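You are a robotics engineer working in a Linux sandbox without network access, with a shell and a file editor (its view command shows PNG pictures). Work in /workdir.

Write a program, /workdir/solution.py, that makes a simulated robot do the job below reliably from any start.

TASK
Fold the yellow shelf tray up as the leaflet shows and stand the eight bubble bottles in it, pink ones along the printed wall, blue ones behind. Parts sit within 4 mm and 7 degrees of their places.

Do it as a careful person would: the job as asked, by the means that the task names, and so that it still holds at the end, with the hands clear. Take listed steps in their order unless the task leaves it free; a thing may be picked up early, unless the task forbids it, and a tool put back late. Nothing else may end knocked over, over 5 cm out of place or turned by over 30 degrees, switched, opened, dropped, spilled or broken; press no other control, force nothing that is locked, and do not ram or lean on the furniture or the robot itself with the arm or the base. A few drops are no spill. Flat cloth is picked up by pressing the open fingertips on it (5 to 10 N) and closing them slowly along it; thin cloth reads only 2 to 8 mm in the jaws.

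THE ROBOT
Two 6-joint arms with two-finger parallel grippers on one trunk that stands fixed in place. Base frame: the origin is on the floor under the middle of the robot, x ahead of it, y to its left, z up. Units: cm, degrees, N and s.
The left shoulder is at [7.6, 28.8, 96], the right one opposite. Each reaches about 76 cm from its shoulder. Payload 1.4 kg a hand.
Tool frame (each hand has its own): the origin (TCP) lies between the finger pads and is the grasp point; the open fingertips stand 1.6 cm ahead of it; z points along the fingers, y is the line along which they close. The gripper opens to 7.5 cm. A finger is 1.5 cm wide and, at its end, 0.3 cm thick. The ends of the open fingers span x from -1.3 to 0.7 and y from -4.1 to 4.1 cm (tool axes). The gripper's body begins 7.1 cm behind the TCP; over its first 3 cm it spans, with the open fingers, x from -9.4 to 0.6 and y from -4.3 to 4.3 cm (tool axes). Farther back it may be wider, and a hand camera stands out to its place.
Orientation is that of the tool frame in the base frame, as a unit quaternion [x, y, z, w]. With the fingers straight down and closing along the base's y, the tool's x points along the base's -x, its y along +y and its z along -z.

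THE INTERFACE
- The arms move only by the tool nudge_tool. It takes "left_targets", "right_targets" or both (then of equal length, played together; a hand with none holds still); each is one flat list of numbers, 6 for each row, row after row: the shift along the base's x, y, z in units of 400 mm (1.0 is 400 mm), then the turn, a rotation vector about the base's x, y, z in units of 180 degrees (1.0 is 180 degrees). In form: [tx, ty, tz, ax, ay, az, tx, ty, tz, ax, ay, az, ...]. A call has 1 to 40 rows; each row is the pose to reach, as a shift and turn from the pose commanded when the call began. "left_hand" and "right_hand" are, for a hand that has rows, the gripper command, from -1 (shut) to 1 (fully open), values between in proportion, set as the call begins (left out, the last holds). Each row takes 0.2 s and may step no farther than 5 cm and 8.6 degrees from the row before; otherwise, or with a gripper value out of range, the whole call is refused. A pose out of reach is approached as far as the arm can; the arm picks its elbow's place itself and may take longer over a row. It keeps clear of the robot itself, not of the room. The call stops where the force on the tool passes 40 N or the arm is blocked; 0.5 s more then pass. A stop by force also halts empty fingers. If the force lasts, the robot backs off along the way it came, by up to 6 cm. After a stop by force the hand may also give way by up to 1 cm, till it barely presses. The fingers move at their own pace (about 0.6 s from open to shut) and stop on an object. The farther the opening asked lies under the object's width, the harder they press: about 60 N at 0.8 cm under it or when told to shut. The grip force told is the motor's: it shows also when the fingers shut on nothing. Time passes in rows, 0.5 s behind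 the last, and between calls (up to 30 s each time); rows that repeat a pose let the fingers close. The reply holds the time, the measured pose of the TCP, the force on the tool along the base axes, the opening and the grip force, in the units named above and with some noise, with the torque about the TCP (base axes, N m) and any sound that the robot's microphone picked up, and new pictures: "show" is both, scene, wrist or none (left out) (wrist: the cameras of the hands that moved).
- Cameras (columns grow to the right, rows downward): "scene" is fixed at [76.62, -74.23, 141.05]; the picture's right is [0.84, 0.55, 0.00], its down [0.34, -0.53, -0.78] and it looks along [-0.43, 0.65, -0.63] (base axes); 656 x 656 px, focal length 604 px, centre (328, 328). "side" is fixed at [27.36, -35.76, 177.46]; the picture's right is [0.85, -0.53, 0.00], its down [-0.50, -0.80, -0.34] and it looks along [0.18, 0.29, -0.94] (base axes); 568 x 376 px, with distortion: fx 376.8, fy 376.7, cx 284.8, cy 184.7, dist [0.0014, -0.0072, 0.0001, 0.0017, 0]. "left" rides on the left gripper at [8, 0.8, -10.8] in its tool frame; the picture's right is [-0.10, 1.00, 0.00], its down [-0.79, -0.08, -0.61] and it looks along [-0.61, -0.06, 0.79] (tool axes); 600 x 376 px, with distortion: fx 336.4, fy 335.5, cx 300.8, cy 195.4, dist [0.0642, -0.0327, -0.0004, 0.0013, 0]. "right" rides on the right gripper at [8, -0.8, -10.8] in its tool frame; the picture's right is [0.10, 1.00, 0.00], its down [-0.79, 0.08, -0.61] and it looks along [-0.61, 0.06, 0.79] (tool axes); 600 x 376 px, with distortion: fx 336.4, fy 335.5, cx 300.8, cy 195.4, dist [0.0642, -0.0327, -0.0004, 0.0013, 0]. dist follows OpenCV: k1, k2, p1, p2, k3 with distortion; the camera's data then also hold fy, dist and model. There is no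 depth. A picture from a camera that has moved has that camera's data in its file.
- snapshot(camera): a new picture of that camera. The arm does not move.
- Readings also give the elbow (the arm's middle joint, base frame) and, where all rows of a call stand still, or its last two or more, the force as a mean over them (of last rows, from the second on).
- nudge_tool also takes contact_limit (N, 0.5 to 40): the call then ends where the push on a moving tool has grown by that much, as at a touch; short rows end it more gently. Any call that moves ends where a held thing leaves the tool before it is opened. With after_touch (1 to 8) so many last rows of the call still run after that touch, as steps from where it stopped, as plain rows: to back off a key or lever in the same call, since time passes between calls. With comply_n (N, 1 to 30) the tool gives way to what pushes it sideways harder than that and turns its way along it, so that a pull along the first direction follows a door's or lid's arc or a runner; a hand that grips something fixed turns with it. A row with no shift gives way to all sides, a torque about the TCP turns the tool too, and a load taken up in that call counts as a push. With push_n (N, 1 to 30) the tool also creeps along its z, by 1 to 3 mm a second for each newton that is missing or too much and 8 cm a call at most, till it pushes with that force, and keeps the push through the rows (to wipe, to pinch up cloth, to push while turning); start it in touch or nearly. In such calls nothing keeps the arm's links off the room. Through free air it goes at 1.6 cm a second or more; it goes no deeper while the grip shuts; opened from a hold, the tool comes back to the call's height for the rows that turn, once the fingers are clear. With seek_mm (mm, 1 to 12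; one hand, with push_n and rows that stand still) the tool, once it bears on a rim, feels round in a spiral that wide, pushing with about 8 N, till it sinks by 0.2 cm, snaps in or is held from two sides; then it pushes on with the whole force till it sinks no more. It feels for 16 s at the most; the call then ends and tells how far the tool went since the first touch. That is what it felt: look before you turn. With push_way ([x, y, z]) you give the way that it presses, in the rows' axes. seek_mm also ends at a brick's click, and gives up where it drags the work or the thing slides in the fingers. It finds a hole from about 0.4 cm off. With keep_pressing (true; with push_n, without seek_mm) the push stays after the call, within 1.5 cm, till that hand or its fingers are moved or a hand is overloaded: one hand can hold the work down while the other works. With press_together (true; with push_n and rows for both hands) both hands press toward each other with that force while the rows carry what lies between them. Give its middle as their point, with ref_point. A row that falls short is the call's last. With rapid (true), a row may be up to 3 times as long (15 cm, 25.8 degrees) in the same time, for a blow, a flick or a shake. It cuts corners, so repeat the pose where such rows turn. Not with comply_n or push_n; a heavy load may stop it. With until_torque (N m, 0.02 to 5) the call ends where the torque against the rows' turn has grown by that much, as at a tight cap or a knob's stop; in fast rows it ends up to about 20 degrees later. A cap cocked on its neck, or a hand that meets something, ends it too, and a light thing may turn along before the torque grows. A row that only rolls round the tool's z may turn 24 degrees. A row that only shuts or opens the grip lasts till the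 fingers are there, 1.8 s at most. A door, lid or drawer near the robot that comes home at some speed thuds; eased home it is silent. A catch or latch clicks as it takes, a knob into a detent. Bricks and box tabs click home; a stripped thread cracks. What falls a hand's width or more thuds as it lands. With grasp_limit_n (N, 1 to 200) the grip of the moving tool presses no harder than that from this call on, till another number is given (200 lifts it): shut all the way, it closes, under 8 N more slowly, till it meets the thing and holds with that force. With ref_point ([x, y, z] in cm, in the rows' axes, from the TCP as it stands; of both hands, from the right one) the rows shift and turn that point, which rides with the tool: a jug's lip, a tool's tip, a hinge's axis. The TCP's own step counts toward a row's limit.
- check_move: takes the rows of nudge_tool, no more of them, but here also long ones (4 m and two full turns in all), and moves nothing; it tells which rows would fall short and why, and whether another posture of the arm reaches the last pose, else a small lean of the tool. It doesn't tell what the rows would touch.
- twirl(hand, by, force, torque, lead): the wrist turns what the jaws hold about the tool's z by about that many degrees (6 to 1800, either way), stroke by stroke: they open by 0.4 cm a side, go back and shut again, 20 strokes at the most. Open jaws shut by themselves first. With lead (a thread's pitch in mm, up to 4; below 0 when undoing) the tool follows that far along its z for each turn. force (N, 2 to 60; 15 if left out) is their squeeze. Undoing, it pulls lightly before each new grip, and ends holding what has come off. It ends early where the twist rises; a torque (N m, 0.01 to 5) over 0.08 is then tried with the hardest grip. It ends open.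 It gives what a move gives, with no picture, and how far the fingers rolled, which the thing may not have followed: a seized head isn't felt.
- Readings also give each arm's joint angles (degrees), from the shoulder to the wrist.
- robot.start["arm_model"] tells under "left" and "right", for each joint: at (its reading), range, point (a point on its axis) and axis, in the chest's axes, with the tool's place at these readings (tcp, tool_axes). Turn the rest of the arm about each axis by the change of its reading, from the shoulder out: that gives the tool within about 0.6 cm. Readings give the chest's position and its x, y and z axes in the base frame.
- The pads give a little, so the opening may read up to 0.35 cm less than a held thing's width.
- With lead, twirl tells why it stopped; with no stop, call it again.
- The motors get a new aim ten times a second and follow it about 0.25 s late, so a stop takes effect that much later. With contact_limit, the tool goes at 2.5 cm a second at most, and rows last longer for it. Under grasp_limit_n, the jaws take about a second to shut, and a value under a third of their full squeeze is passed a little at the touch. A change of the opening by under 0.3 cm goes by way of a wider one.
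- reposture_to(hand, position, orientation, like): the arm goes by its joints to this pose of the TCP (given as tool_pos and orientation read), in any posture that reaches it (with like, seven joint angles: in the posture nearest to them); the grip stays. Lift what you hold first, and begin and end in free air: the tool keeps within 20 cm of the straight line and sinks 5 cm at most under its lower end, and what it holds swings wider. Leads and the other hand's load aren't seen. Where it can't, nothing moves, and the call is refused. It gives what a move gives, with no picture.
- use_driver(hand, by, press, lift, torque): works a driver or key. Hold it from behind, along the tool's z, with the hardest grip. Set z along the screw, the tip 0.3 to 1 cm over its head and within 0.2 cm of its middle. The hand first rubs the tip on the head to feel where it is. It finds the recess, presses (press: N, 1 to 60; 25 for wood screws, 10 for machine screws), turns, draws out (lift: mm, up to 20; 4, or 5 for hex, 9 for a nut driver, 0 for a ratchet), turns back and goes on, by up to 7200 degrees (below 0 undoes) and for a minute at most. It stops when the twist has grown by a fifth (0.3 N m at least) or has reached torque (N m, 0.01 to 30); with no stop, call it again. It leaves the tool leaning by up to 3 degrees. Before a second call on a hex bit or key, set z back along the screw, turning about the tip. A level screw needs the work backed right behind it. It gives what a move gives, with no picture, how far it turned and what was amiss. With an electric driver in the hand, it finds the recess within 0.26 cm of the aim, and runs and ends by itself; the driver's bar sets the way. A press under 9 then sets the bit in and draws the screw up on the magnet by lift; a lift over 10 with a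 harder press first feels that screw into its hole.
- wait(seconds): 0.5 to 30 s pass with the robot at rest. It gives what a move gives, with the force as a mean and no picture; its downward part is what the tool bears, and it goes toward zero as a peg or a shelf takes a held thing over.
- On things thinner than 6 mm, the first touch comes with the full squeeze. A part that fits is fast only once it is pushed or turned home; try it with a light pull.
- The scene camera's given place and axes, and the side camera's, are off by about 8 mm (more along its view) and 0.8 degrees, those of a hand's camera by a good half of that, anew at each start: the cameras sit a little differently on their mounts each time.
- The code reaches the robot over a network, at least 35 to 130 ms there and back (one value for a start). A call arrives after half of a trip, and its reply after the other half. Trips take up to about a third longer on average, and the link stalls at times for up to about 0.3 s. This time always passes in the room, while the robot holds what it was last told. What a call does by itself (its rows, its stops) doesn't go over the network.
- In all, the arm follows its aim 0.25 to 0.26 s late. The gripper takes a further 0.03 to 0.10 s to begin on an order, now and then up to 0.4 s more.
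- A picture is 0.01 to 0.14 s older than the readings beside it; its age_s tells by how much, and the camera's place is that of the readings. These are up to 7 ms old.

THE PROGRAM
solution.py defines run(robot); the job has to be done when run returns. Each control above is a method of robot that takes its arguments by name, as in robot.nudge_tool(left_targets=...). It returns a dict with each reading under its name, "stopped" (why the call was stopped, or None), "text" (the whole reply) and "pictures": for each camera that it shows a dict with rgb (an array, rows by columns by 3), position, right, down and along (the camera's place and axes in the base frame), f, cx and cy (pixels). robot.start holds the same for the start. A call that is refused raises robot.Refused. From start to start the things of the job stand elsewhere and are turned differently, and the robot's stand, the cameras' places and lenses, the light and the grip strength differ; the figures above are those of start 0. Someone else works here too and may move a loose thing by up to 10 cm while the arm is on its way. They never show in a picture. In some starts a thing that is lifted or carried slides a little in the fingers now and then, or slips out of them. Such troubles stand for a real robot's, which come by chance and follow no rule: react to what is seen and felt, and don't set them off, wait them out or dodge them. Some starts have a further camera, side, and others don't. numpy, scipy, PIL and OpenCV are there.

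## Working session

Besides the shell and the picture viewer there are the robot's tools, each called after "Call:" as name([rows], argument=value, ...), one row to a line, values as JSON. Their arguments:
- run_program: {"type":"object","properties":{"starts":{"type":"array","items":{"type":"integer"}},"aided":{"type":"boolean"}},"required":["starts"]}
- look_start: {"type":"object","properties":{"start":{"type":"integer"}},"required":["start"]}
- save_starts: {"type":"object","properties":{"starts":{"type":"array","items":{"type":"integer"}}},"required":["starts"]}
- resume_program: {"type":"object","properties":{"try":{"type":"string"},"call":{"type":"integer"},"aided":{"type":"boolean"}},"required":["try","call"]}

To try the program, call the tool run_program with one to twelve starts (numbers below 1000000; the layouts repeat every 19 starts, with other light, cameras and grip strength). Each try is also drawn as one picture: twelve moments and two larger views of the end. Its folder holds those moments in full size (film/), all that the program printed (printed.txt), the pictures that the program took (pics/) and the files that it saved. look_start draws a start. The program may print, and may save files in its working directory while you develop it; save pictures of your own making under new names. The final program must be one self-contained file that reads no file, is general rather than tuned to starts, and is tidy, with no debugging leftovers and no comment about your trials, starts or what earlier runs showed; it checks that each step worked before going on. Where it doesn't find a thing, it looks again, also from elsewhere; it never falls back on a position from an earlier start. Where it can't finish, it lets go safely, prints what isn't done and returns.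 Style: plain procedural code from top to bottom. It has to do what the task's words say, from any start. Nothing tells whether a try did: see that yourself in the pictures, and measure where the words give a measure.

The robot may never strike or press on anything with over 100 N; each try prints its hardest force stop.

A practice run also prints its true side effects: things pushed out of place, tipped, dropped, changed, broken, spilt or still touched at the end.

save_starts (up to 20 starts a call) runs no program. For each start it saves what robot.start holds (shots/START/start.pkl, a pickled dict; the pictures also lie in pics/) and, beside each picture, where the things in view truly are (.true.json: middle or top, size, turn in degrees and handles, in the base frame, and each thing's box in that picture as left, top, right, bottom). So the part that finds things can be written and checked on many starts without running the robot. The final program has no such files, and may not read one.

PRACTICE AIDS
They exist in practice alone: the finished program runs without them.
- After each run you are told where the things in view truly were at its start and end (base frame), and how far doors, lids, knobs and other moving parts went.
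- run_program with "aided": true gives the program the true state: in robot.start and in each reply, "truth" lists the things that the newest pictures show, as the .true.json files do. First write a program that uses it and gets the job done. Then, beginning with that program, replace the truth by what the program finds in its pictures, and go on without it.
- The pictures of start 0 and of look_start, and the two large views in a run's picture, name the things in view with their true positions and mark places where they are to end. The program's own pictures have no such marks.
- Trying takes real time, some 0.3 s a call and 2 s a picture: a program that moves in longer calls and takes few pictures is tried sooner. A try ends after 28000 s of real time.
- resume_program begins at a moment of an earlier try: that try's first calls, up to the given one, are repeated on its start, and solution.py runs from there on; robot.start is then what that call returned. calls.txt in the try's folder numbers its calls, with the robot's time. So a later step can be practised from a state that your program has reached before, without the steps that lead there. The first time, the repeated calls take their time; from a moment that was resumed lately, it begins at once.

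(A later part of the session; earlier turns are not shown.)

Call:
resume_program(try="102_start19", call=561, aided=true)

```text
start 19: the program ran to its end; ended at 1542 s after 412 calls; force stops 0; side effects: none; picture: runs/105_start19/film.png
truly, at the start (base frame, cm): yellow shelf tray middle [44.0, -1.8, 74.1], turned -108.0 degrees; small bubble bottle middle [41.3, 25.5, 79.9], turned 4.0 degrees; small bubble bottle middle [42.9, -30.2, 79.9], turned 167.0 degrees; small bubble bottle middle [44.5, 34.3, 79.9], turned 35.0 degrees; small bubble bottle middle [36.6, -38.7, 79.9], turned 72.0 degrees; small bubble bottle middle [56.8, -29.0, 79.9], turned 7.0 degrees; small bubble bottle middle [49.6, 22.2, 79.9], turned -28.0 degrees; small bubble bottle middle [58.8, -42.8, 79.9], turned 13.0 degrees; small bubble bottle middle [63.6, 21.7, 79.9], turned 69.0 degrees; yellow shelf tray left front ear middle [40.6, 12.5, 74.1], turned to -0.0 degrees (shut 90.0, open 0.0); yellow shelf tray front wall middle [36.5, 0.7, 74.1], turned to -0.0 degrees (shut 90.0, open 0.0); yellow shelf tray left outer wall middle [48.1, 10.5, 74.1], turned to 0.0 degrees (shut 90.0, open 0.0); yellow shelf tray left wall top middle [49.0, 13.2, 74.1], turned to -0.0 degrees (shut 90.0, open 0.0); yellow shelf tray left inner wall middle [49.8, 15.8, 74.1], turned to -0.0 degrees (shut 90.0, open 0.0); yellow shelf tray right front ear middle [32.7, -11.3, 74.1], turned to 0.0 degrees (shut 90.0, open 0.0); yellow shelf tray left back ear middle [55.3, 7.6, 74.1], turned to 0.0 degrees (shut 90.0, open 0.0)
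truly, at the end (base frame, cm): yellow shelf tray middle [42.3, 1.2, 74.1], turned -92.0 degrees; small bubble bottle middle [45.2, 8.4, 80.2], turned 8.0 degrees; small bubble bottle middle [44.9, -1.5, 80.2], turned 165.0 degrees; small bubble bottle middle [45.0, 3.7, 80.2], turned 25.0 degrees; small bubble bottle middle [44.8, -6.2, 80.2], turned 87.0 degrees; small bubble bottle middle [39.8, -1.3, 80.2], turned 5.0 degrees; small bubble bottle middle [40.1, 8.4, 80.2], turned -21.0 degrees; small bubble bottle middle [39.7, -6.0, 80.2], turned 26.0 degrees; small bubble bottle middle [39.8, 3.7, 80.2], turned 73.0 degrees; yellow shelf tray right wall top middle [41.9, -9.0, 79.1], turned to 88.0 degrees (shut 90.0, open 0.0); yellow shelf tray right inner wall middle [41.9, -8.7, 76.7], turned to 91.2 degrees (shut 90.0, open 0.0); yellow shelf tray right front ear middle [38.8, -8.9, 76.5], turned to 89.4 degrees (shut 90.0, open 0.0); yellow shelf tray right outer wall middle [41.9, -9.4, 76.6], turned to 89.4 degrees (shut 90.0, open 0.0); yellow shelf tray front wall middle [36.8, 1.4, 76.6], turned to 88.5 degrees (shut 90.0, open 0.0); yellow shelf tray back wall middle [47.9, 1.0, 76.6], turned to 86.2 degrees (shut 90.0, open 0.0); yellow shelf tray left wall top middle [42.7, 11.4, 79.1], turned to 88.9 degrees (shut 90.0, open 0.0)
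truly, parts that move: yellow shelf tray left front ear turns from 90 (shut) to 0 (open) degrees: -0 at the start, -0 to 89.4 on the way, 89.4 at the end; yellow shelf tray front wall turns from 90 (shut) to 0 (open) degrees: -0 at the start, -0 to 88.6 on the way, 88.5 at the end; yellow shelf tray left outer wall turns from 90 (shut) to 0 (open) degrees: 0 at the start, 0 to 89.4 on the way, 89.4 at the end; yellow shelf tray left wall top turns from 90 (shut) to 0 (open) degrees: -0 at the start, -0 to 88.9 on the way, 88.9 at the end; yellow shelf tray left inner wall turns from 90 (shut) to 0 (open) degrees: -0 at the start, -0 to 90.3 on the way, 90.3 at the end; yellow shelf tray right front ear turns from 90 (shut) to 0 (open) degrees: 0 at the start, 0 to 89.4 on the way, 89.4 at the end; yellow shelf tray left back ear turns from 90 (shut) to 0 (open) degrees: 0 at the start, 0 to 89.4 on the way, 89.4 at the end; yellow shelf tray right wall top turns from 90 (shut) to 0 (open) degrees: 88 at the start, 88 to 88 on the way, 88 at the end
 slots 0.57 [41.49  0.96 -2.68] 34 [-0.16  0.12] [-0.1   0.09]; 30 [-0.01  0.15] [0.06 0.19]; 38 [ 0.19 -0.18] [ 0.17 -0.28]; 
 nudge [-2.55  2.4 ] down [-0.05  0.1   0.06]
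 slots 0.55 [41.56  1.15 -2.58] 34 [-0.22  0.04] [-0.1   0.09]; 29 [-0.01  0.08] [0.06 0.19]; 37 [-0.1 -0. ] [-0.04  0.01]; 
 nudge [2.55 7.2 ] down [ 0.02 -0.01  0.07]
 slots 0.57 [41.38  0.89 -2.69] 34 [0.07 0.06] [0.1 0.1]; 28 [0.09 0.11] [0.06 0.19]; 35 [-0.01  0.05] [-0.04  0.01]; 
 slots 0.58 [41.8   1.17 -2.26] 29 [-0.22  0.08] [ 0.04 -0.11]; 32 [-0.16  0.17] [0.1  0.09]; 
bring pink [ 56. -35.] [ 52. -30.] [ 38.19 -13.  ] 1.2 15 gap 2.86 34 [-0.26 -0.01  0.45] in jaws 33 33 [-0.01  0.03 -0.  ] [-0.    0.06] down [-0.1  -0.03  0.14]
 slots 0.54 [41.62  1.4  -1.75] 28 [-0.21  0.02] [ 0.04 -0.11]; 32 [-0.11  0.09] [0.1  0.09]; 34 [ 0.58 -0.11] [ 0.64 -0.17]; 
 nudge [-2.55 -2.4 ] down [-0.1  -0.1   0.08]
 slots 0.51 [41.75  1.4  -1.79] 28 [-0.2   0.05] [ 0.04 -0.11]; 32 [-0.13  0.1 ] [0.1  0.09]; 35 [-0.03 -0.07] [ 0.14 -0.19]; 
 nudge [ 2.55 -2.4 ] down [-0.05 -0.11 -0.01]
 slots 0.55 [41.82  1.4  -1.82] 25 [-0.11 -0.09] [ 0.14 -0.21]; 30 [-0.19  0.09] [0.1  0.09]; 35 [-0.1  -0.08] [ 0.14 -0.19]; 
 nudge [ 2.55 -7.2 ] down [-0.11 -0.06  0.11]
 slots 0.54 [41.69  1.48 -1.78] 28 [-0.1  -0.09] [ 0.14 -0.21]; 32 [ 0.01 -0.06] [ 0.21 -0.11]; 36 [-0.02 -0.08] [ 0.14 -0.19]; 
 slots 0.53 [41.54  1.08 -2.49] 34 [ 0.01 -0.  ] [0.1 0.1]; 28 [0.02 0.03] [0.06 0.19]; 36 [-0.08 -0.04] [-0.04  0.01]; 
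bring pink [52. 35.] [50. 32.] [39.12 15.49] 1.2 15 gap 2.88 34 [-0.07  0.16  0.75] in jaws 32 34 [-0.03  0.01  0.  ] [0.29 0.09] down [-0.06 -0.01  0.13]
 slots 0.52 [41.59  1.14 -2.49] 26 [-0.04 -0.  ] [0.1 0.1]; 28 [0.01 0.05] [0.06 0.19]; 36 [-0.06 -0.1 ] [-0.04  0.01]; 35 [ 0.06 -0.13] [ 0.1  -0.08]; 
 slots 0.4 [41.78  1.32 -2.16] 28 [-0.08 -0.08] [ 0.14 -0.21]; 32 [ 0.01 -0.05] [ 0.21 -0.11]; 35 [ 0.01 -0.07] [ 0.14 -0.19]; 
bring pink [ 58.2  -42.93] [ 48. -28.] [ 38.19 -12.86] 1.2 20 gap 2.86 31 [ 0.3  -0.07  0.8 ] in jaws 31 31 [ 0.    0.03 -0.02] [-0.04  0.14] down [-0.16 -0.08  0.14]
 slots 0.43 [41.89  1.2  -2.16] 26 [-0.14 -0.06] [ 0.14 -0.21]; 25 [-0.06 -0.04] [ 0.21 -0.11]; 28 [-0.06  0.27] [0.09 0.21]; 28 [-0.09 -0.04] [ 0.14 -0.19]; 
 nudge [-2.55 -7.2 ] down [ 0.02 -0.01  0.08]
 slots 0.39 [41.86  1.38 -1.79] 28 [-0.11 -0.16] [ 0.14 -0.21]; 24 [-0.03 -0.11] [ 0.21 -0.11]; 35 [ 0.1  -0.08] [ 0.2  -0.09]; 36 [-0.02 -0.07] [ 0.14 -0.19]; 
checkpoint fill_tray call 973
clock 1542.1
```

```bash
cd /workdir; wc -l src/*.py dev/x_dev.py; cat mk.sh; cat src/a_arms.py
```

```text
  280 src/a_arms.py
  415 src/b_vision.py
  130 src/b_w_table.py
  105 src/c_moves.py
   85 src/d0_survey.py
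  289 src/d_fold.py
  110 src/e_ends.py
  262 src/f_bottles.py
   37 src/g_run.py
   94 dev/x_dev.py
 1807 total
#!/bin/bash
# mk.sh experiment [checkpoint]
cat src/*.py dev/x_dev.py > solution.py
if [ -n "$2" ]; then python3 -c "
import base64,zlib,sys; print('STATE='+repr(base64.b64encode(zlib.compress(open('$2','rb').read())).decode()))" >> solution.py; fi
cat $1 >> solution.py
"""Fold a roll-end shelf tray and stand eight bottles in it.

Units are cm, degrees and N. The tray's frame has its origin on the table under the middle
of its floor, x toward the back wall, y toward the left end and z up.
"""
import re

import cv2
import numpy as np
from scipy import ndimage
from scipy.optimize import least_squares
from scipy.spatial.transform import Rotation

HANDS = ("left", "right")
SIDE = {"left": 1, "right": -1}
OTHER = {"left": "right", "right": "left"}
JOINTS = [0, 1, 3, 4, 5, 6]
TABLE_Z = 74.0
UP = np.array([0.0, 0.0, 1.0])
DOWN = np.diag([-1.0, 1.0, -1.0])
TIP = np.array([0.6, 0.0, 1.6])
SERVO_GAIN = np.array([400.0, 420, 420, 13, 12, 10])
FLEX_SHARE = np.array([0.3, 0.3, 0.3, 0.13, 0.13, 0.13])
USUAL_OFFSETS = np.array([0, -0.5, 0.5, 0, 0, 0, 1.3, 0.8, 0.3, 0, 0.1])
OFFSET_SPREAD = np.array([0.5, 0.6, 0.6, 2.5, 2.5, 2.5, 0.3, 0.2, 1.0, 0.4, 0.2])

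S = {}


class Trouble(Exception):
    """A step that could not be done."""


class Halted(Trouble):
    """A move that the robot cut short."""


# ---------------------------------------------------------------- geometry

def unit(v):
    v = np.asarray(v, float)
    return v / np.linalg.norm(v, axis=-1, keepdims=True)


def turn(axis, degrees):
    x, y, z = axis
    k = np.array([[0, -z, y], [z, 0, -x], [-y, x, 0]], float)
    a = np.radians(degrees)
    return np.eye(3) + np.sin(a) * k + (1 - np.cos(a)) * k @ k


def rot_x(degrees):
    return turn((1, 0, 0), degrees)


def rot_y(degrees):
    return turn((0, 1, 0), degrees)


def rot_z(degrees):
    return turn((0, 0, 1), degrees)


def rotvec(matrix):
    return Rotation.from_matrix(matrix).as_rotvec()


def from_rotvec(vector):
    return cv2.Rodrigues(np.asarray(vector, float))[0]


def pose(position, rotation=np.eye(3)):
    out = np.eye(4)
    out[:3, :3] = rotation
    out[:3, 3] = position
    return out


def inverse(frame):
    return pose(-frame[:3, :3].T @ frame[:3, 3], frame[:3, :3].T)


def apply(frame, points):
    return np.asarray(points, float) @ frame[:3, :3].T + frame[:3, 3]


def blend(a, b, t):
    swing = from_rotvec(t * rotvec(b[:3, :3] @ a[:3, :3].T))
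    return pose(a[:3, 3] + t * (b[:3, 3] - a[:3, 3]), swing @ a[:3, :3])


def apart(a, b):
    """Distance and angle between two poses."""
    angle = np.degrees(np.linalg.norm(rotvec(b[:3, :3] @ a[:3, :3].T)))
    return np.linalg.norm(b[:3, 3] - a[:3, 3]), angle


# ---------------------------------------------------------------- arms

def load_arms(start):
    chest = np.array(start["chest position"], float)
    for hand in HANDS:
        model = start["arm_model"][hand]
        axes = Rotation.from_matrix(np.array(model["tool_axes"]).T).as_matrix()
        S[hand] = {
            "at": np.array(model["at"])[JOINTS],
            "range": np.array(model["range"])[JOINTS],
            "points": np.array(model["point"])[JOINTS] + chest,
            "axes": unit(np.array(model["axis"])[JOINTS]),
            "home": pose(np.array(model["tcp"]) + chest, axes),
            "offsets": USUAL_OFFSETS,
            "bias": np.zeros(6),
            "drift": np.zeros(3),
            "command": reading(hand, start),
            "joints": np.array(start[hand + "_joint angles"])[JOINTS],
        }


def reading(hand, reply):
    axes = Rotation.from_quat(reply[hand + "_orientation"]).as_matrix()
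    return pose(reply[hand + "_tool_pos"], axes)


def forward(hand, joints):
    """The tool's pose, with each joint's place and axis."""
    arm = S[hand]
    frame, points, axes = np.eye(4), [], []
    for point, axis, angle in zip(arm["points"], arm["axes"], joints - arm["at"]):
        points.append(apply(frame, point))
        axes.append(frame[:3, :3] @ axis)
        swing = turn(axis, angle)
        frame = frame @ pose(point - swing @ point, swing)
    return frame @ arm["home"], np.array(points), np.array(axes)


def true_forward(hand, joints, offsets=None):
    """The same with the arm's offsets: six zero errors, the sag of wrist and shoulder, and a shift."""
    offsets = S[hand]["offsets"] if offsets is None else offsets
    true = joints + offsets[:6]
    true[3] += offsets[6] * np.sin(np.radians(joints[1:4].sum()))
    true[1] += offsets[7] * np.sin(np.radians(joints[1]))
    frame, points, axes = forward(hand, true)
    return pose(offsets[8:]) @ frame, points + offsets[8:], axes


def solve(hand, goal, joints=None):
    """Joint readings that put the tool at goal, and how far they miss it."""
    arm = S[hand]
    if joints is None:
        dx, dy = goal[:2, 3] - arm["points"][0, :2]
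        joints = np.array([np.degrees(np.arctan2(dy, dx)) * arm["axes"][0, 2], 30, 70, 50, 90, 0])
    for _ in range(30):
        tool, points, axes = true_forward(hand, joints)
        error = np.r_[goal[:3, 3] - tool[:3, 3], 20 * rotvec(goal[:3, :3] @ tool[:3, :3].T)]
        if np.linalg.norm(error) < 0.01:
            break
        jacobian = np.vstack([np.cross(axes, tool[:3, 3] - points).T, 20 * axes.T])
        step = np.degrees(np.linalg.solve(jacobian.T @ jacobian + np.eye(6), jacobian.T @ error))
        step *= min(1.0, 25 / np.abs(step).max())
        joints = np.clip(joints + step, *arm["range"].T)
    return joints, np.linalg.norm(error)


def room(hand, goal):
    """Degrees that the tightest joint has to spare at goal; negative out of reach."""
    joints, miss = solve(hand, goal)
    if miss > 0.05:
        return -miss
    low, high = S[hand]["range"].T
    return min((joints - low - [0, 0, 14, 0, 0, 0]).min(), (high - joints).min())


def corrected(hand, read, joints, offsets=None, bias=0.0):
    """Where the tool truly is when the motors tell the pose read."""
    true = true_forward(hand, joints - FLEX_SHARE * bias, offsets)[0]
    return true @ inverse(forward(hand, joints)[0]) @ read


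def tool(hand):
    joints = np.array(S["reply"][hand + "_joint angles"])[JOINTS]
    return corrected(hand, reading(hand, S["reply"]), joints, bias=S[hand]["bias"])


def aim(hand):
    """Where the tool was last told to be."""
    return true_forward(hand, S[hand]["joints"])[0]


def joints_now(hand):
    """The joint angles, refined on the finer reading of the tool's pose."""
    joints = np.array(S["reply"][hand + "_joint angles"])[JOINTS]
    return solve(hand, tool(hand), joints)[0]


def bias_for(hand, goal, force, point=TIP):
    """The joint offsets with which the soft joints exert a force (base axes) at a point of the tool."""
    joints = solve(hand, goal, S[hand]["joints"])[0]
    frame, points, axes = true_forward(hand, joints)
    torques = np.cross(axes, apply(frame, point) - points) @ force / 100
    return np.degrees(torques / SERVO_GAIN) / (1 - FLEX_SHARE)


def line(start, goal, step=3.0, swing=6.5):
    distance, angle = apart(start, goal)
    count = max(1, int(np.ceil(distance / step)), int(np.ceil(angle / swing)))
    return [blend(start, goal, (i + 1) / count) for i in range(count)]


def through(hand, goals, step=3.0, swing=6.5):
    path = [aim(hand)]
    for goal in goals:
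        path += line(path[-1], goal, step, swing)
    return path[1:]


def targets(hand, commands):
    base = S[hand]["command"]
    rows = [np.r_[(row[:3, 3] - base[:3, 3]) / 40, rotvec(row[:3, :3] @ base[:3, :3].T) / np.pi] for row in commands]
    return np.concatenate(rows).tolist()


def allowed(hand, *goals):
    """Whether the robot would let the arm take these poses, for all that its own body is near."""
    commands = [forward(hand, solve(hand, goal)[0])[0] for goal in goals]
    return "fall short" not in S["robot"].check_move(**{hand + "_targets": targets(hand, commands)})["text"]


def play(paths, grips=None, hold=0, biases=None, **options):
    """Run the hands through their lists of poses, while their biases fade to the new ones."""
    count, commands = 0, {}
    for hand, path in paths.items():
        arm, commands[hand] = S[hand], []
        joints, bias = arm["joints"], (biases or {}).get(hand, np.zeros(6))
        steps = max(len(path), int(np.abs(bias - arm["bias"]).max() / 2) + 1)
        for i in range(steps):
            goal = path[(i + 1) * len(path) // steps - 1] if (i + 1) * len(path) >= steps else aim(hand)
            joints, miss = solve(hand, goal, joints)
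            if miss > 0.3:
                raise Trouble(f"the {hand} arm cannot reach {goal[:3, 3].round(1)}")
            now = arm["bias"] + (bias - arm["bias"]) * (i + 1) / steps
            commands[hand].append((forward(hand, joints + now)[0], joints, now))
        count = max(count, steps + hold)
    for hand, gap in (grips or {}).items():
        options[hand + "_hand"] = float(np.clip(gap / 3.75 - 1, -1, 1))
    for first in range(0, count, 40):
        rows = {hand: (rows + rows[-1:] * count)[first:min(count, first + 40)] for hand, rows in commands.items()}
        for hand in rows:
            options[hand + "_targets"] = targets(hand, [row for row, _, _ in rows[hand]])
        reply = S["reply"] = S["robot"].nudge_tool(**options)
        S["clicks"] += str(reply.get("heard", "")).count("click")
        short = re.search(r"out of reach.*?row (\d+)", reply["text"])
        for hand in rows:
            arm = S[hand]
            arm["command"], arm["joints"], arm["bias"] = rows[hand][int(short[1]) - 1 if short else -1]
        if reply["stopped"]:
            halted = [hand for hand in HANDS if hand in rows or f"({hand} hand)" in reply["stopped"]]
            for hand in halted:
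                S[hand].update(bias=np.zeros(6), command=reading(hand, reply), adrift=True)
                S[hand]["joints"] = joints_now(hand)
            if "left the tool" in reply["stopped"] and not any(S[hand].get("holds") for hand in halted):
                rest = {hand: through(hand, path[-1:], 0.5, 3) for hand, path in paths.items()}
                return play(rest, None, hold, biases, **options)
        if reply["stopped"] or short:
            raise Halted(reply["stopped"] or "a pose was out of reach")


def resync(hand):
    """After a stop the robot's aim is known only roughly: in free air, give it an absolute one."""
    arm = S[hand]
    command = forward(hand, arm["joints"])[0]
    S["reply"] = S["robot"].reposture_to(
        hand=hand, position=command[:3, 3].tolist(), like=np.insert(arm["joints"], 2, 0).tolist(),
        orientation=Rotation.from_matrix(command[:3, :3]).as_quat().tolist())
    arm.update(command=command, bias=np.zeros(6), adrift=False)


def go(hand, *goals, step=3.0, swing=6.5, gap=None, bias=None, **options):
    grips = None if gap is None else {hand: gap}
    biases = None if bias is None else {hand: bias}
    play({hand: through(hand, goals, step, swing)}, grips, biases=biases, **options)
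```

```bash
cd /workdir; cat src/b_vision.py
```

```text
# ---------------------------------------------------------------- cameras

VIVID = 0.27


def camera_pose(picture):
    axes = np.column_stack([picture["right"], picture["down"], picture["along"]])
    return pose(picture["position"], Rotation.from_matrix(axes).as_matrix())


def project(picture, points):
    """Pixels of points given in the camera's frame."""
    depth = np.maximum(points[..., 2], 0.5)
    x, y = np.clip(points[..., 0] / depth, -9, 9), np.clip(points[..., 1] / depth, -9, 9)
    k1, k2, p1, p2, k3 = picture.get("dist", np.zeros(5))
    r = np.minimum(x * x + y * y, 1.4)
    gain = 1 + r * (k1 + r * (k2 + r * k3))
    u = picture["f"] * (x * gain + 2 * p1 * x * y + p2 * (r + 2 * x * x)) + picture["cx"]
    v = picture.get("fy", picture["f"]) * (y * gain + p1 * (r + 2 * y * y) + 2 * p2 * x * y)
    return np.stack([u, v + picture["cy"]], -1)


def sample(image, pixels, outside=np.nan):
    return ndimage.map_coordinates(image, [pixels[..., 1], pixels[..., 0]], order=1, cval=outside)


def make_view(picture):
    rgb = picture["rgb"].astype(np.float32)
    red, green, blue = rgb[..., 0], rgb[..., 1], rgb[..., 2]
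    view = dict(picture, light=rgb.max(2), pose=camera_pose(picture))
    view["shades"] = cv2.split(np.log(cv2.GaussianBlur(rgb, (0, 0), 0.8) + 15))
    around = cv2.morphologyEx(cv2.GaussianBlur(view["light"], (0, 0), 0.8), cv2.MORPH_CLOSE, np.ones((7, 7)))
    view["yellow"] = cv2.GaussianBlur(0.8 * np.minimum(red, 1.25 * green) - blue, (0, 0), 0.6) / (around + 10)
    view["card"] = (view["yellow"] > 0.27) & (green > 0.55 * red) & (green < 1.05 * red)
    for colour, strength in (("blue", blue - red), ("pink", np.minimum(red, 1.6 * blue) - green),
                             ("red", red - 0.5 * blue - np.maximum(green, blue))):
        view[colour] = cv2.GaussianBlur(strength / (view["light"] + 15), (0, 0), 0.7)
    view["bottle"] = (np.max([view[colour] for colour in ("blue", "pink", "red")], 0) > VIVID).astype(np.float32)
    return view


def hand_view(hand, reply):
    view = make_view(reply["pictures"][hand])
    view.update(hand=hand, read=reading(hand, reply), gap=reply[hand + "_finger_gap"],
                joints=np.array(reply[hand + "_joint angles"])[JOINTS], bias=S[hand]["bias"],
                other=(tool(OTHER[hand]), reply[OTHER[hand] + "_finger_gap"]))
    if "mount" in S[hand]:
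        view["covered"] = mask_hands(view)
    return view


def snap(hand):
    S["reply"] = S["robot"].nudge_tool(**{hand + "_targets": [0.0] * 6}, show="wrist")
    return hand_view(hand, S["reply"])


def hand_camera(view, offsets=None):
    hand = view["hand"]
    return corrected(hand, view["read"], view["joints"], offsets, view["bias"]) @ S[hand]["mount"]


FINGER = np.array([(0.7, 0, 1.7), (-0.8, 0, 1.7), (0.7, 0.4, 1.7), (0.7, 2.5, -5.1), (0.7, 0, -7.1), (0.7, 2.5, -7.1),
                   (-7, 0, -5.3), (-7, 2, -7.1)])
PALM = np.array([(x, y, z) for x in (-9.4, 0.7) for y in (-4.5, 4.5) for z in (-7.1, -12)])
STALK = np.array([(x, y, z) for x in (0, 10) for y in (-2.3, 2.3) for z in (-9, -14)])


def mask_hands(view):
    """The pixels that the robot's own hands cover."""
    mask, own = np.zeros(view["light"].shape, np.uint8), inverse(S[view["hand"]]["mount"])
    other, other_gap = view["other"]
    for frame, gap, parts in ((own, view["gap"], []), (inverse(hand_camera(view)) @ other, other_gap, [PALM, STALK])):
        for part in parts + [(FINGER + [0, gap / 2, 0]) * [1, side, 1] for side in (1, -1)]:
            points = apply(frame, part)
            if points[:, 2].max() > 3:
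                cv2.fillConvexPoly(mask, cv2.convexHull(project(view, points).astype(np.int32)), 1)
    mask[int(project(view, apply(own, [(0.8, -6, -6.6), (0.8, 6, -6.6)]))[:, 1].min()):] = 1
    return cv2.dilate(mask, np.ones((13, 13))).astype(np.float32)


def edge_normals(view, points, tangents, outward):
    """Pixels of edge points given in the camera's frame, with the edges' outward normals."""
    pixels = project(view, points)
    along = project(view, points + 0.02 * tangents) - pixels
    normals = unit(along[:, ::-1] * [1, -1] + 1e-9)
    side = ((project(view, points + 0.02 * outward) - pixels) * normals).sum(1)
    return pixels, normals * np.where(side < 0, -1, 1)[:, None]


def find_steps(image, pixels, normals, reach, least=-np.inf):
    """The steepest fall of the image along each normal, down to its least value: offset and height."""
    offsets = np.arange(-reach - 2, reach + 2.01, 0.5)
    profile = np.maximum(sample(image, pixels[:, None] + offsets[:, None] * normals[:, None]), least)
    fall = np.nan_to_num(profile[:, :-4] - profile[:, 4:])
    best = np.clip((fall * (1 - 0.3 * np.abs(offsets[2:-2]) / (reach + 1))).argmax(1), 1, fall.shape[1] - 2)
    before, peak, after = (fall[np.arange(len(best)), best + i] for i in (-1, 0, 1))
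    fine = np.clip(0.5 * (before - after) / np.minimum(before - 2 * peak + after, -1e-6), -1, 1)
    offset = offsets[best + 2] + 0.5 * fine
    return offset, np.where(np.abs(offset) <= reach, peak, 0)


FINGER_EDGES = (
    ((0.6, 0.33, 1.3), (0.61, 0.76, -1.12), np.linspace(0.1, 0.85, 8), (0, 1, 0)),
    ((0.61, 0.76, -1.12), (0.63, 2.4, -5.11), np.linspace(0.1, 0.7, 6), (0, 1, 0)),
    ((0.6, 0.0, 1.6), (0.6, 0.2, 1.6), np.linspace(0.4, 0.8, 4), (0.6, 0, 0.8)),
    ((-1.01, 0.0, 1.2), (-4.32, 0.18, -2.5), np.linspace(0.1, 0.9, 6), (0, -1, 0)),
)


def fit_mount(views):
    """The hand camera's pose in the tool's frame, from the outline of the open fingers."""
    nominal = inverse(views[0]["read"]) @ views[0]["pose"]
    points, tangents, outward = [], [], []
    for a, b, shares, normal in FINGER_EDGES:
        a, b = np.array(a), np.array(b)
        for mirror in ([1, 1, 1], [1, -1, 1]):
            points += list((a + shares[:, None] * (b - a) + [0, views[0]["gap"] / 2, 0]) * mirror)
            tangents += [(b - a) * mirror] * len(shares)
            outward += [np.array(normal) * mirror] * len(shares)
    points, tangents, outward = np.array(points), np.array(tangents), np.array(outward)
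    dark = -np.minimum(np.max([view["light"] for view in views], 0), 140)

    def mount(x):
        return pose(nominal[:3, 3] + x[:3], from_rotvec(x[3:]) @ nominal[:3, :3])

    x = np.zeros(6)
    for reach in (30, 18, 10, 5, 3):
        to_camera = inverse(mount(x))
        axes = to_camera[:3, :3].T
        pixels, normals = edge_normals(views[0], apply(to_camera, points), tangents @ axes, outward @ axes)
        offset, height = find_steps(dark, pixels, normals, reach)
        found = pixels + offset[:, None] * normals

        def misfit(x):
            error = ((project(views[0], apply(inverse(mount(x)), points)) - found) * normals).sum(1)
            return np.r_[error[height > 20], x[:3] / 2, x[3:] / (0.002 if reach > 5 else 0.015)]

        x = least_squares(misfit, x, loss="cauchy", f_scale=reach / 4).x
    return mount(x), (np.abs(offset[height > 20]) < 1).sum()


# ---------------------------------------------------------------- the tray's shape

CARD = 0.3
WALL_HINGE, WALL_EDGE = 5.44, 10.35
EAR_HINGE, EAR_EDGE = 10.2, 15.24
END_HINGE, TOP_HINGE, INNER_HINGE, INNER_EDGE = 10.52, 15.43, 16.11, 20.82


def make_panels():
    """Each panel's parent, hinge point, hinge axis and outline on the flat blank."""
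    panels = {"floor": (None, None, None, np.array([(1, 1), (-1, 1), (-1, -1), (1, -1)]) * (WALL_HINGE, END_HINGE))}
    for sx in (1, -1):
        outline = [(WALL_HINGE, -10.3), (WALL_EDGE, -10.3), (WALL_EDGE, 10.3), (WALL_HINGE, 10.3)]
        panels["wall", sx] = ("floor", (sx * WALL_HINGE, 0), (0, -sx, 0), np.array(outline) * (sx, 1))
        for sy in (1, -1):
            outline = [(5.65, EAR_HINGE), (10.15, EAR_HINGE), (9.98, 12.73), (8.55, EAR_EDGE), (6.0, EAR_EDGE), (5.65, 14.9)]
            panels["ear", sx, sy] = (("wall", sx), (0, sy * EAR_HINGE), (sy, 0, 0), np.array(outline) * (sx, sy))
    for sy in (1, -1):
        parent = "floor"
        for name, near, far, near_width, far_width in (
                ("outer", END_HINGE, TOP_HINGE, 5.45, 5.45), ("top", TOP_HINGE, INNER_HINGE, 5.2, 5.2),
                ("inner", INNER_HINGE, INNER_EDGE, 5.18, 4.89)):
            outline = [(-near_width, near), (near_width, near), (far_width, far), (-far_width, far)]
            panels[name, sy] = (parent, (0, sy * near), (sy, 0, 0), np.array(outline) * (1, sy))
            parent = (name, sy)
    return panels


def make_edge_points(panels):
    """Points along all panel edges and slot rims: panel, place, tangent, outward way, kind."""
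    outlines = [(name, panel[3], False) for name, panel in panels.items()]
    slot = np.array([(1.72, 9.65), (3.99, 9.65), (3.99, 10.1), (1.72, 10.1)])
    outlines += [("floor", slot * (sx, sy), True) for sx in (1, -1) for sy in (1, -1)]
    rows = []
    for name, outline, is_slot in outlines:
        for a, b in zip(outline, np.roll(outline, -1, 0)):
            tangent = unit(b - a)
            normal = np.array([tangent[1], -tangent[0]])
            normal *= np.sign(normal @ (a - outline.mean(0))) * (-1 if is_slot else 1)
            creased = (a[1] == b[1] and abs(a[1]) not in (EAR_EDGE, INNER_EDGE)) or abs(a[0]) == abs(b[0]) == WALL_HINGE
            kind = SLOT if is_slot else CREASE if creased else CUT
            count = int(np.linalg.norm(b - a) / 0.5 + 0.5)
            for share in (np.arange(count) + 1) / (count + 1):
                point = a + share * (b - a)
                on_tab = name[0] == "inner" and abs(point[1]) > INNER_EDGE - 0.01 and 1.6 < abs(point[0]) < 4.1
                if not on_tab:
                    rows.append([list(panels).index(name), *point, CARD / 2, *tangent, 0, *normal, 0, kind])
    rows = np.array(rows)
    return rows[:, 0].astype(int), rows[:, 1:4], rows[:, 4:7], rows[:, 7:10], rows[:, 10]


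CUT, CREASE, SLOT = range(3)
PANELS = make_panels()
FOLDS = list(PANELS)[1:]
EDGE_PANEL, EDGE_POINT, EDGE_TANGENT, EDGE_OUTWARD, EDGE_KIND = make_edge_points(PANELS)


def panel_frames(angles):
    """For each panel, the map from the flat blank to the tray folded by these angles."""
    frames = {"floor": np.eye(4)}
    for name in FOLDS:
        parent, point, axis, _ = PANELS[name]
        point, swing = np.array([*point, CARD / 2]), turn(axis, angles[name])
        frames[name] = frames[parent] @ pose(point - swing @ point, swing)
    return frames


def outlines(angles):
    frames = panel_frames(angles)
    return [apply(frames[name], np.c_[panel[3], np.full(len(panel[3]), CARD / 2)]) for name, panel in PANELS.items()]


def borne_by(names):
    """Which edge points move when one of these creases folds."""
    moving = set(names)
    for name in FOLDS:
        if PANELS[name][0] in moving:
            moving.add(name)
    return np.array([name in moving for name in PANELS])[EDGE_PANEL]


def tray_frame(place):
    return pose((place[0], place[1], TABLE_Z), rot_z(place[2]))


def panel_maps(to_camera, angles):
    return to_camera @ np.array(list(panel_frames(angles).values()))


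def carry(maps, vectors, shift=1):
    return np.einsum("nij,nj->ni", maps[:, :3, :3], vectors) + shift * maps[:, :3, 3]


def card_depth(maps, points):
    """Depth of the nearest panel on the camera's ray through each point."""
    nearest = np.full(len(points), np.inf)
    for frame, (_, _, _, outline) in zip(maps, PANELS.values()):
        eye, rays = inverse(frame)[:3, 3], points @ frame[:3, :3]
        share = (CARD / 2 - eye[2]) / (rays[:, 2] + 1e-9)
        hits = (eye[:2] + share[:, None] * rays[:, :2])[:, None] - outline
        sides = np.roll(outline, -1, 0) - outline
        turns = hits[..., 0] * sides[:, 1] - hits[..., 1] * sides[:, 0]
        inside = ((turns > 0).all(1) | (turns < 0).all(1)) & (share > 0)
        nearest = np.where(inside, np.minimum(nearest, share * points[:, 2]), nearest)
    return nearest


def match_edges(view, to_camera, angles, reach, chosen=slice(None)):
    """Pair the rims of the panels' faces with the picture's; also tells how many should show."""
    maps = panel_maps(to_camera, angles)
    panel, kind, flat = EDGE_PANEL[chosen], EDGE_KIND[chosen], EDGE_POINT[chosen]
    facing = -(unit(carry(maps[panel], flat)) * maps[panel, :3, 2]).sum(1)
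    printed = (panel == list(PANELS).index(("wall", -1))) & (facing < 0.1)
    flat = flat + np.where(printed, 1, np.sign(facing))[:, None] * UP * CARD / 2
    points, outward = carry(maps[panel], flat), carry(maps[panel], EDGE_OUTWARD[chosen], 0)
    away = np.where(printed[:, None], -maps[panel, :3, 2], outward)
    pixels, normals = edge_normals(view, points, carry(maps[panel], EDGE_TANGENT[chosen], 0), away)
    pixel = points[:, 2] / view["f"]
    step = np.c_[normals, np.zeros(len(normals))] * (0.2 + 3 * pixel[:, None])
    outline = np.isinf(card_depth(maps, points + np.where(printed[:, None], -step, step)))
    cut_shows = (kind == CUT) & (-(unit(points) * outward).sum(1) * CARD > 1.5 * pixel)
    expected = (outline | cut_shows | ((kind == SLOT) & (reach <= 10))) & (np.abs(facing) > 0.1)
    expected = np.where(printed, cut_shows & ~outline, expected & ((kind != CREASE) | (facing < 0)))
    expected &= (card_depth(maps, points) > points[:, 2] - 0.5) & (points[:, 2] > 3)
    offset, height = find_steps(view["yellow"], pixels, normals, reach, np.where(printed, 0.25, -1)[:, None])
    found = pixels + offset[:, None] * normals
    expected &= (sample(view["covered"], pixels, 1) < 0.5) & (sample(view["bottle"], pixels - 2 * normals, 1) < 0.5)
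    good = expected & (height > np.where(printed, 0.05, 0.08)) & (sample(view["covered"], found, 1) < 0.5)
    good &= (sample(view["bottle"], found + 2 * normals, 1) < 0.5)
    good &= sample(view["yellow"], found - 2 * normals, 0) > 0.3
    return (panel[good], flat[good], found[good], normals[good]), expected.sum()


def edge_misfit(view, to_camera, angles, matches):
    panel, flat, found, normals = matches
    return ((project(view, carry(panel_maps(to_camera, angles)[panel], flat)) - found) * normals).sum(1)


def top_view(view, z, xs, ys):
    """The card mask as seen on a level plane: 1 card, -1 something else, 0 unseen or dark."""
    grid = np.stack([*np.meshgrid(xs, ys), np.full((len(ys), len(xs)), z)], -1)
    points = apply(inverse(hand_camera(view)), grid)
    image = np.where(view["card"], 1.0, np.where(view["light"] > 70, -1.0, 0.0))
    return (sample(image, project(view, points), 0) * (points[..., 2] > 3)).astype(np.float32)


def search_tray(views):
    """Rough place of the tray as it is folded now, and the share of it that the views show."""
    cell, half = 0.5, 48
    xs, ys = np.arange(-10, 100, cell), np.arange(-65, 65, cell)
    shapes, best = outlines(S["angles"]), (-np.inf, None)
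    level = TABLE_Z + np.concatenate(shapes)[:, 2].mean()
    votes = np.clip(sum(top_view(view, level, xs, ys) for view in views), -0.5, 1)
    for yaw in np.arange(-90, 90, 1.5):
        stencil = np.zeros((2 * half + 1,) * 2, np.float32)
        for shape in shapes:
            cv2.fillPoly(stencil, [np.round(((shape @ rot_z(yaw).T)[:, :2] / cell + half) * 16).astype(np.int32)], 1, shift=4)
        rim = cv2.dilate(stencil, np.ones((7, 7))) - stencil
        scores = cv2.matchTemplate(votes, stencil - 0.7 * rim, cv2.TM_CCORR) / stencil.sum()
        _, score, _, (column, row) = cv2.minMaxLoc(scores)
        if score > best[0]:
            best = (score, np.array([xs[column + half], ys[row + half], yaw]))
    return best[1], best[0]


def shifted(camera, x, about):
    """The camera turned by x[3:] about a point and moved by x[:3]."""
    swing = from_rotvec(x[3:6])
    return pose(about - swing @ about + x[:3], swing) @ camera


def sight(view, camera):
    """Correct a camera's pose on the flat blank; gives it in the tray's frame, with a weight for its errors."""
    tray, flat, x = tray_frame(S["place"]), dict.fromkeys(FOLDS, 0.0), np.zeros(6)

    def misfit(x):
        to_camera = inverse(shifted(camera, x, tray[:3, 3])) @ tray
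        return np.r_[edge_misfit(view, to_camera, flat, matches), x[:3] * reach / 8, x[3:] * reach * 4]

    for reach in (25, 15, 8, 4, 3):
        matches = match_edges(view, inverse(shifted(camera, x, tray[:3, 3])) @ tray, flat, reach)[0]
        fit = least_squares(misfit, x, loss="cauchy", f_scale=reach / 4)
        x = fit.x
    lever = np.eye(6)
    lever[:3, 3:] = np.cross(np.eye(3), tray[:3, 3] - camera[:3, 3]).T
    spread = 3 * np.linalg.inv(fit.jac.T @ fit.jac) + lever @ np.diag(np.repeat([0.08, 0.003], 3) ** 2) @ lever.T
    return {"view": view, "camera": inverse(tray) @ shifted(camera, x, tray[:3, 3]),
            "weight": np.linalg.inv(np.linalg.cholesky(spread)), "agreeing": (np.abs(fit.fun[:-6]) < 1.5).sum()}


def calibrate(sightings):
    """Fit both arms' joint errors and the blank's place to sightings of it; gives the misfit that is left."""
    def misfit(x):
        offsets, tray = dict(zip(HANDS, x[3:].reshape(2, -1))), tray_frame(x)
        out = [(offsets[hand] - USUAL_OFFSETS) / OFFSET_SPREAD for hand in HANDS]
        for sighting in sightings:
            view = sighting["view"]
            error = hand_camera(view, offsets[view["hand"]]) @ inverse(tray @ sighting["camera"])
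            out.append(sighting["weight"] @ np.r_[apply(error, tray[:3, 3]) - tray[:3, 3], rotvec(error[:3, :3])])
        return np.concatenate(out)

    fit = least_squares(misfit, np.r_[S["place"], S["left"]["offsets"], S["right"]["offsets"]], loss="soft_l1", f_scale=2)
    S["place"] = fit.x[:3]
    S["left"]["offsets"], S["right"]["offsets"] = fit.x[3:].reshape(2, -1)
    return np.sqrt(np.mean(fit.fun[len(fit.x) - 3:] ** 2))


def soften(errors):
    """Errors reshaped so that, once squared, the large ones count for little."""
    return np.sign(errors) * np.sqrt(np.log1p(errors ** 2))


def fit_tray(views, cameras, reaches, chosen=slice(None)):
    """Refine the tray's place and folds; gives the cameras as corrected and the share of edges that agree."""
    prior = np.r_[S["place"], [S["angles"][name] for name in FOLDS], np.zeros(6 * len(views))]
    slack = [2.0 if S["angles"][name] else 0.0 for name in FOLDS]
    spread = np.r_[3, 3, 10, slack, [0.2, 0.2, 0.3, 0.02, 0.02, 0.01] * len(views)]

    def unpack(x):
        tray, nudges = tray_frame(x), x[3 + len(FOLDS):].reshape(-1, 6)
        moved = [shifted(camera, nudge, tray[:3, 3]) for camera, nudge in zip(cameras, nudges)]
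        return moved, [inverse(camera) @ tray for camera in moved], dict(zip(FOLDS, x[3:]))

    def errors(x):
        _, frames, angles = unpack(x)
        return np.concatenate([edge_misfit(view, frame, angles, match)
                               for view, frame, (match, _) in zip(views, frames, matches)])

    def misfit(z):
        return np.r_[0.5 * soften(errors(prior + z * spread) / scale), z]

    z = np.zeros(len(prior))
    for reach in reaches:
        _, frames, angles = unpack(prior + z * spread)
        matches = [match_edges(view, frame, angles, reach, chosen) for view, frame in zip(views, frames)]
        scale = max(0.7, reach / 4)
        z = least_squares(misfit, z, max_nfev=6).x
    x = prior + z * spread
    moved, _, S["angles"] = unpack(x)
    S["place"] = x[:3]
    return moved, (np.abs(errors(x)) < 1.5).sum() / max(40, sum(count for _, count in matches))


def best_guess(views, cameras, guesses):
    """Of some sets of crease angles, the one that the pictures bear out best."""
    chosen = borne_by(guesses[0])

    def score(guess):
        angles, total = {**S["angles"], **guess}, 0
        for view, camera in zip(views, cameras):
            frame = inverse(camera) @ tray_frame(S["place"])
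            matches, count = match_edges(view, frame, angles, 7, chosen)
            total += np.exp(-edge_misfit(view, frame, angles, matches) ** 2 / 30).sum() - 0.4 * count
        return total

    return max(guesses, key=score)


def span(name, low, high):
    return [{name: angle + 0.01} for angle in np.arange(low, high, 2.5)]


def track(views, guesses=None):
    """Update the tray's place and folds; creases that may have moved far are picked from guesses."""
    cameras = [hand_camera(view) for view in views]
    if guesses:
        moved, _ = fit_tray(views, cameras, (24, 14, 8, 4), ~borne_by(guesses[0]))
        S["angles"].update(best_guess(views, moved, guesses))
    return fit_tray(views, cameras, (14, 8, 4, 3) if guesses else (24, 14, 8, 4, 3))[1]


def look(*hands, guesses=None):
    return track([snap(hand) for hand in hands], guesses)
```

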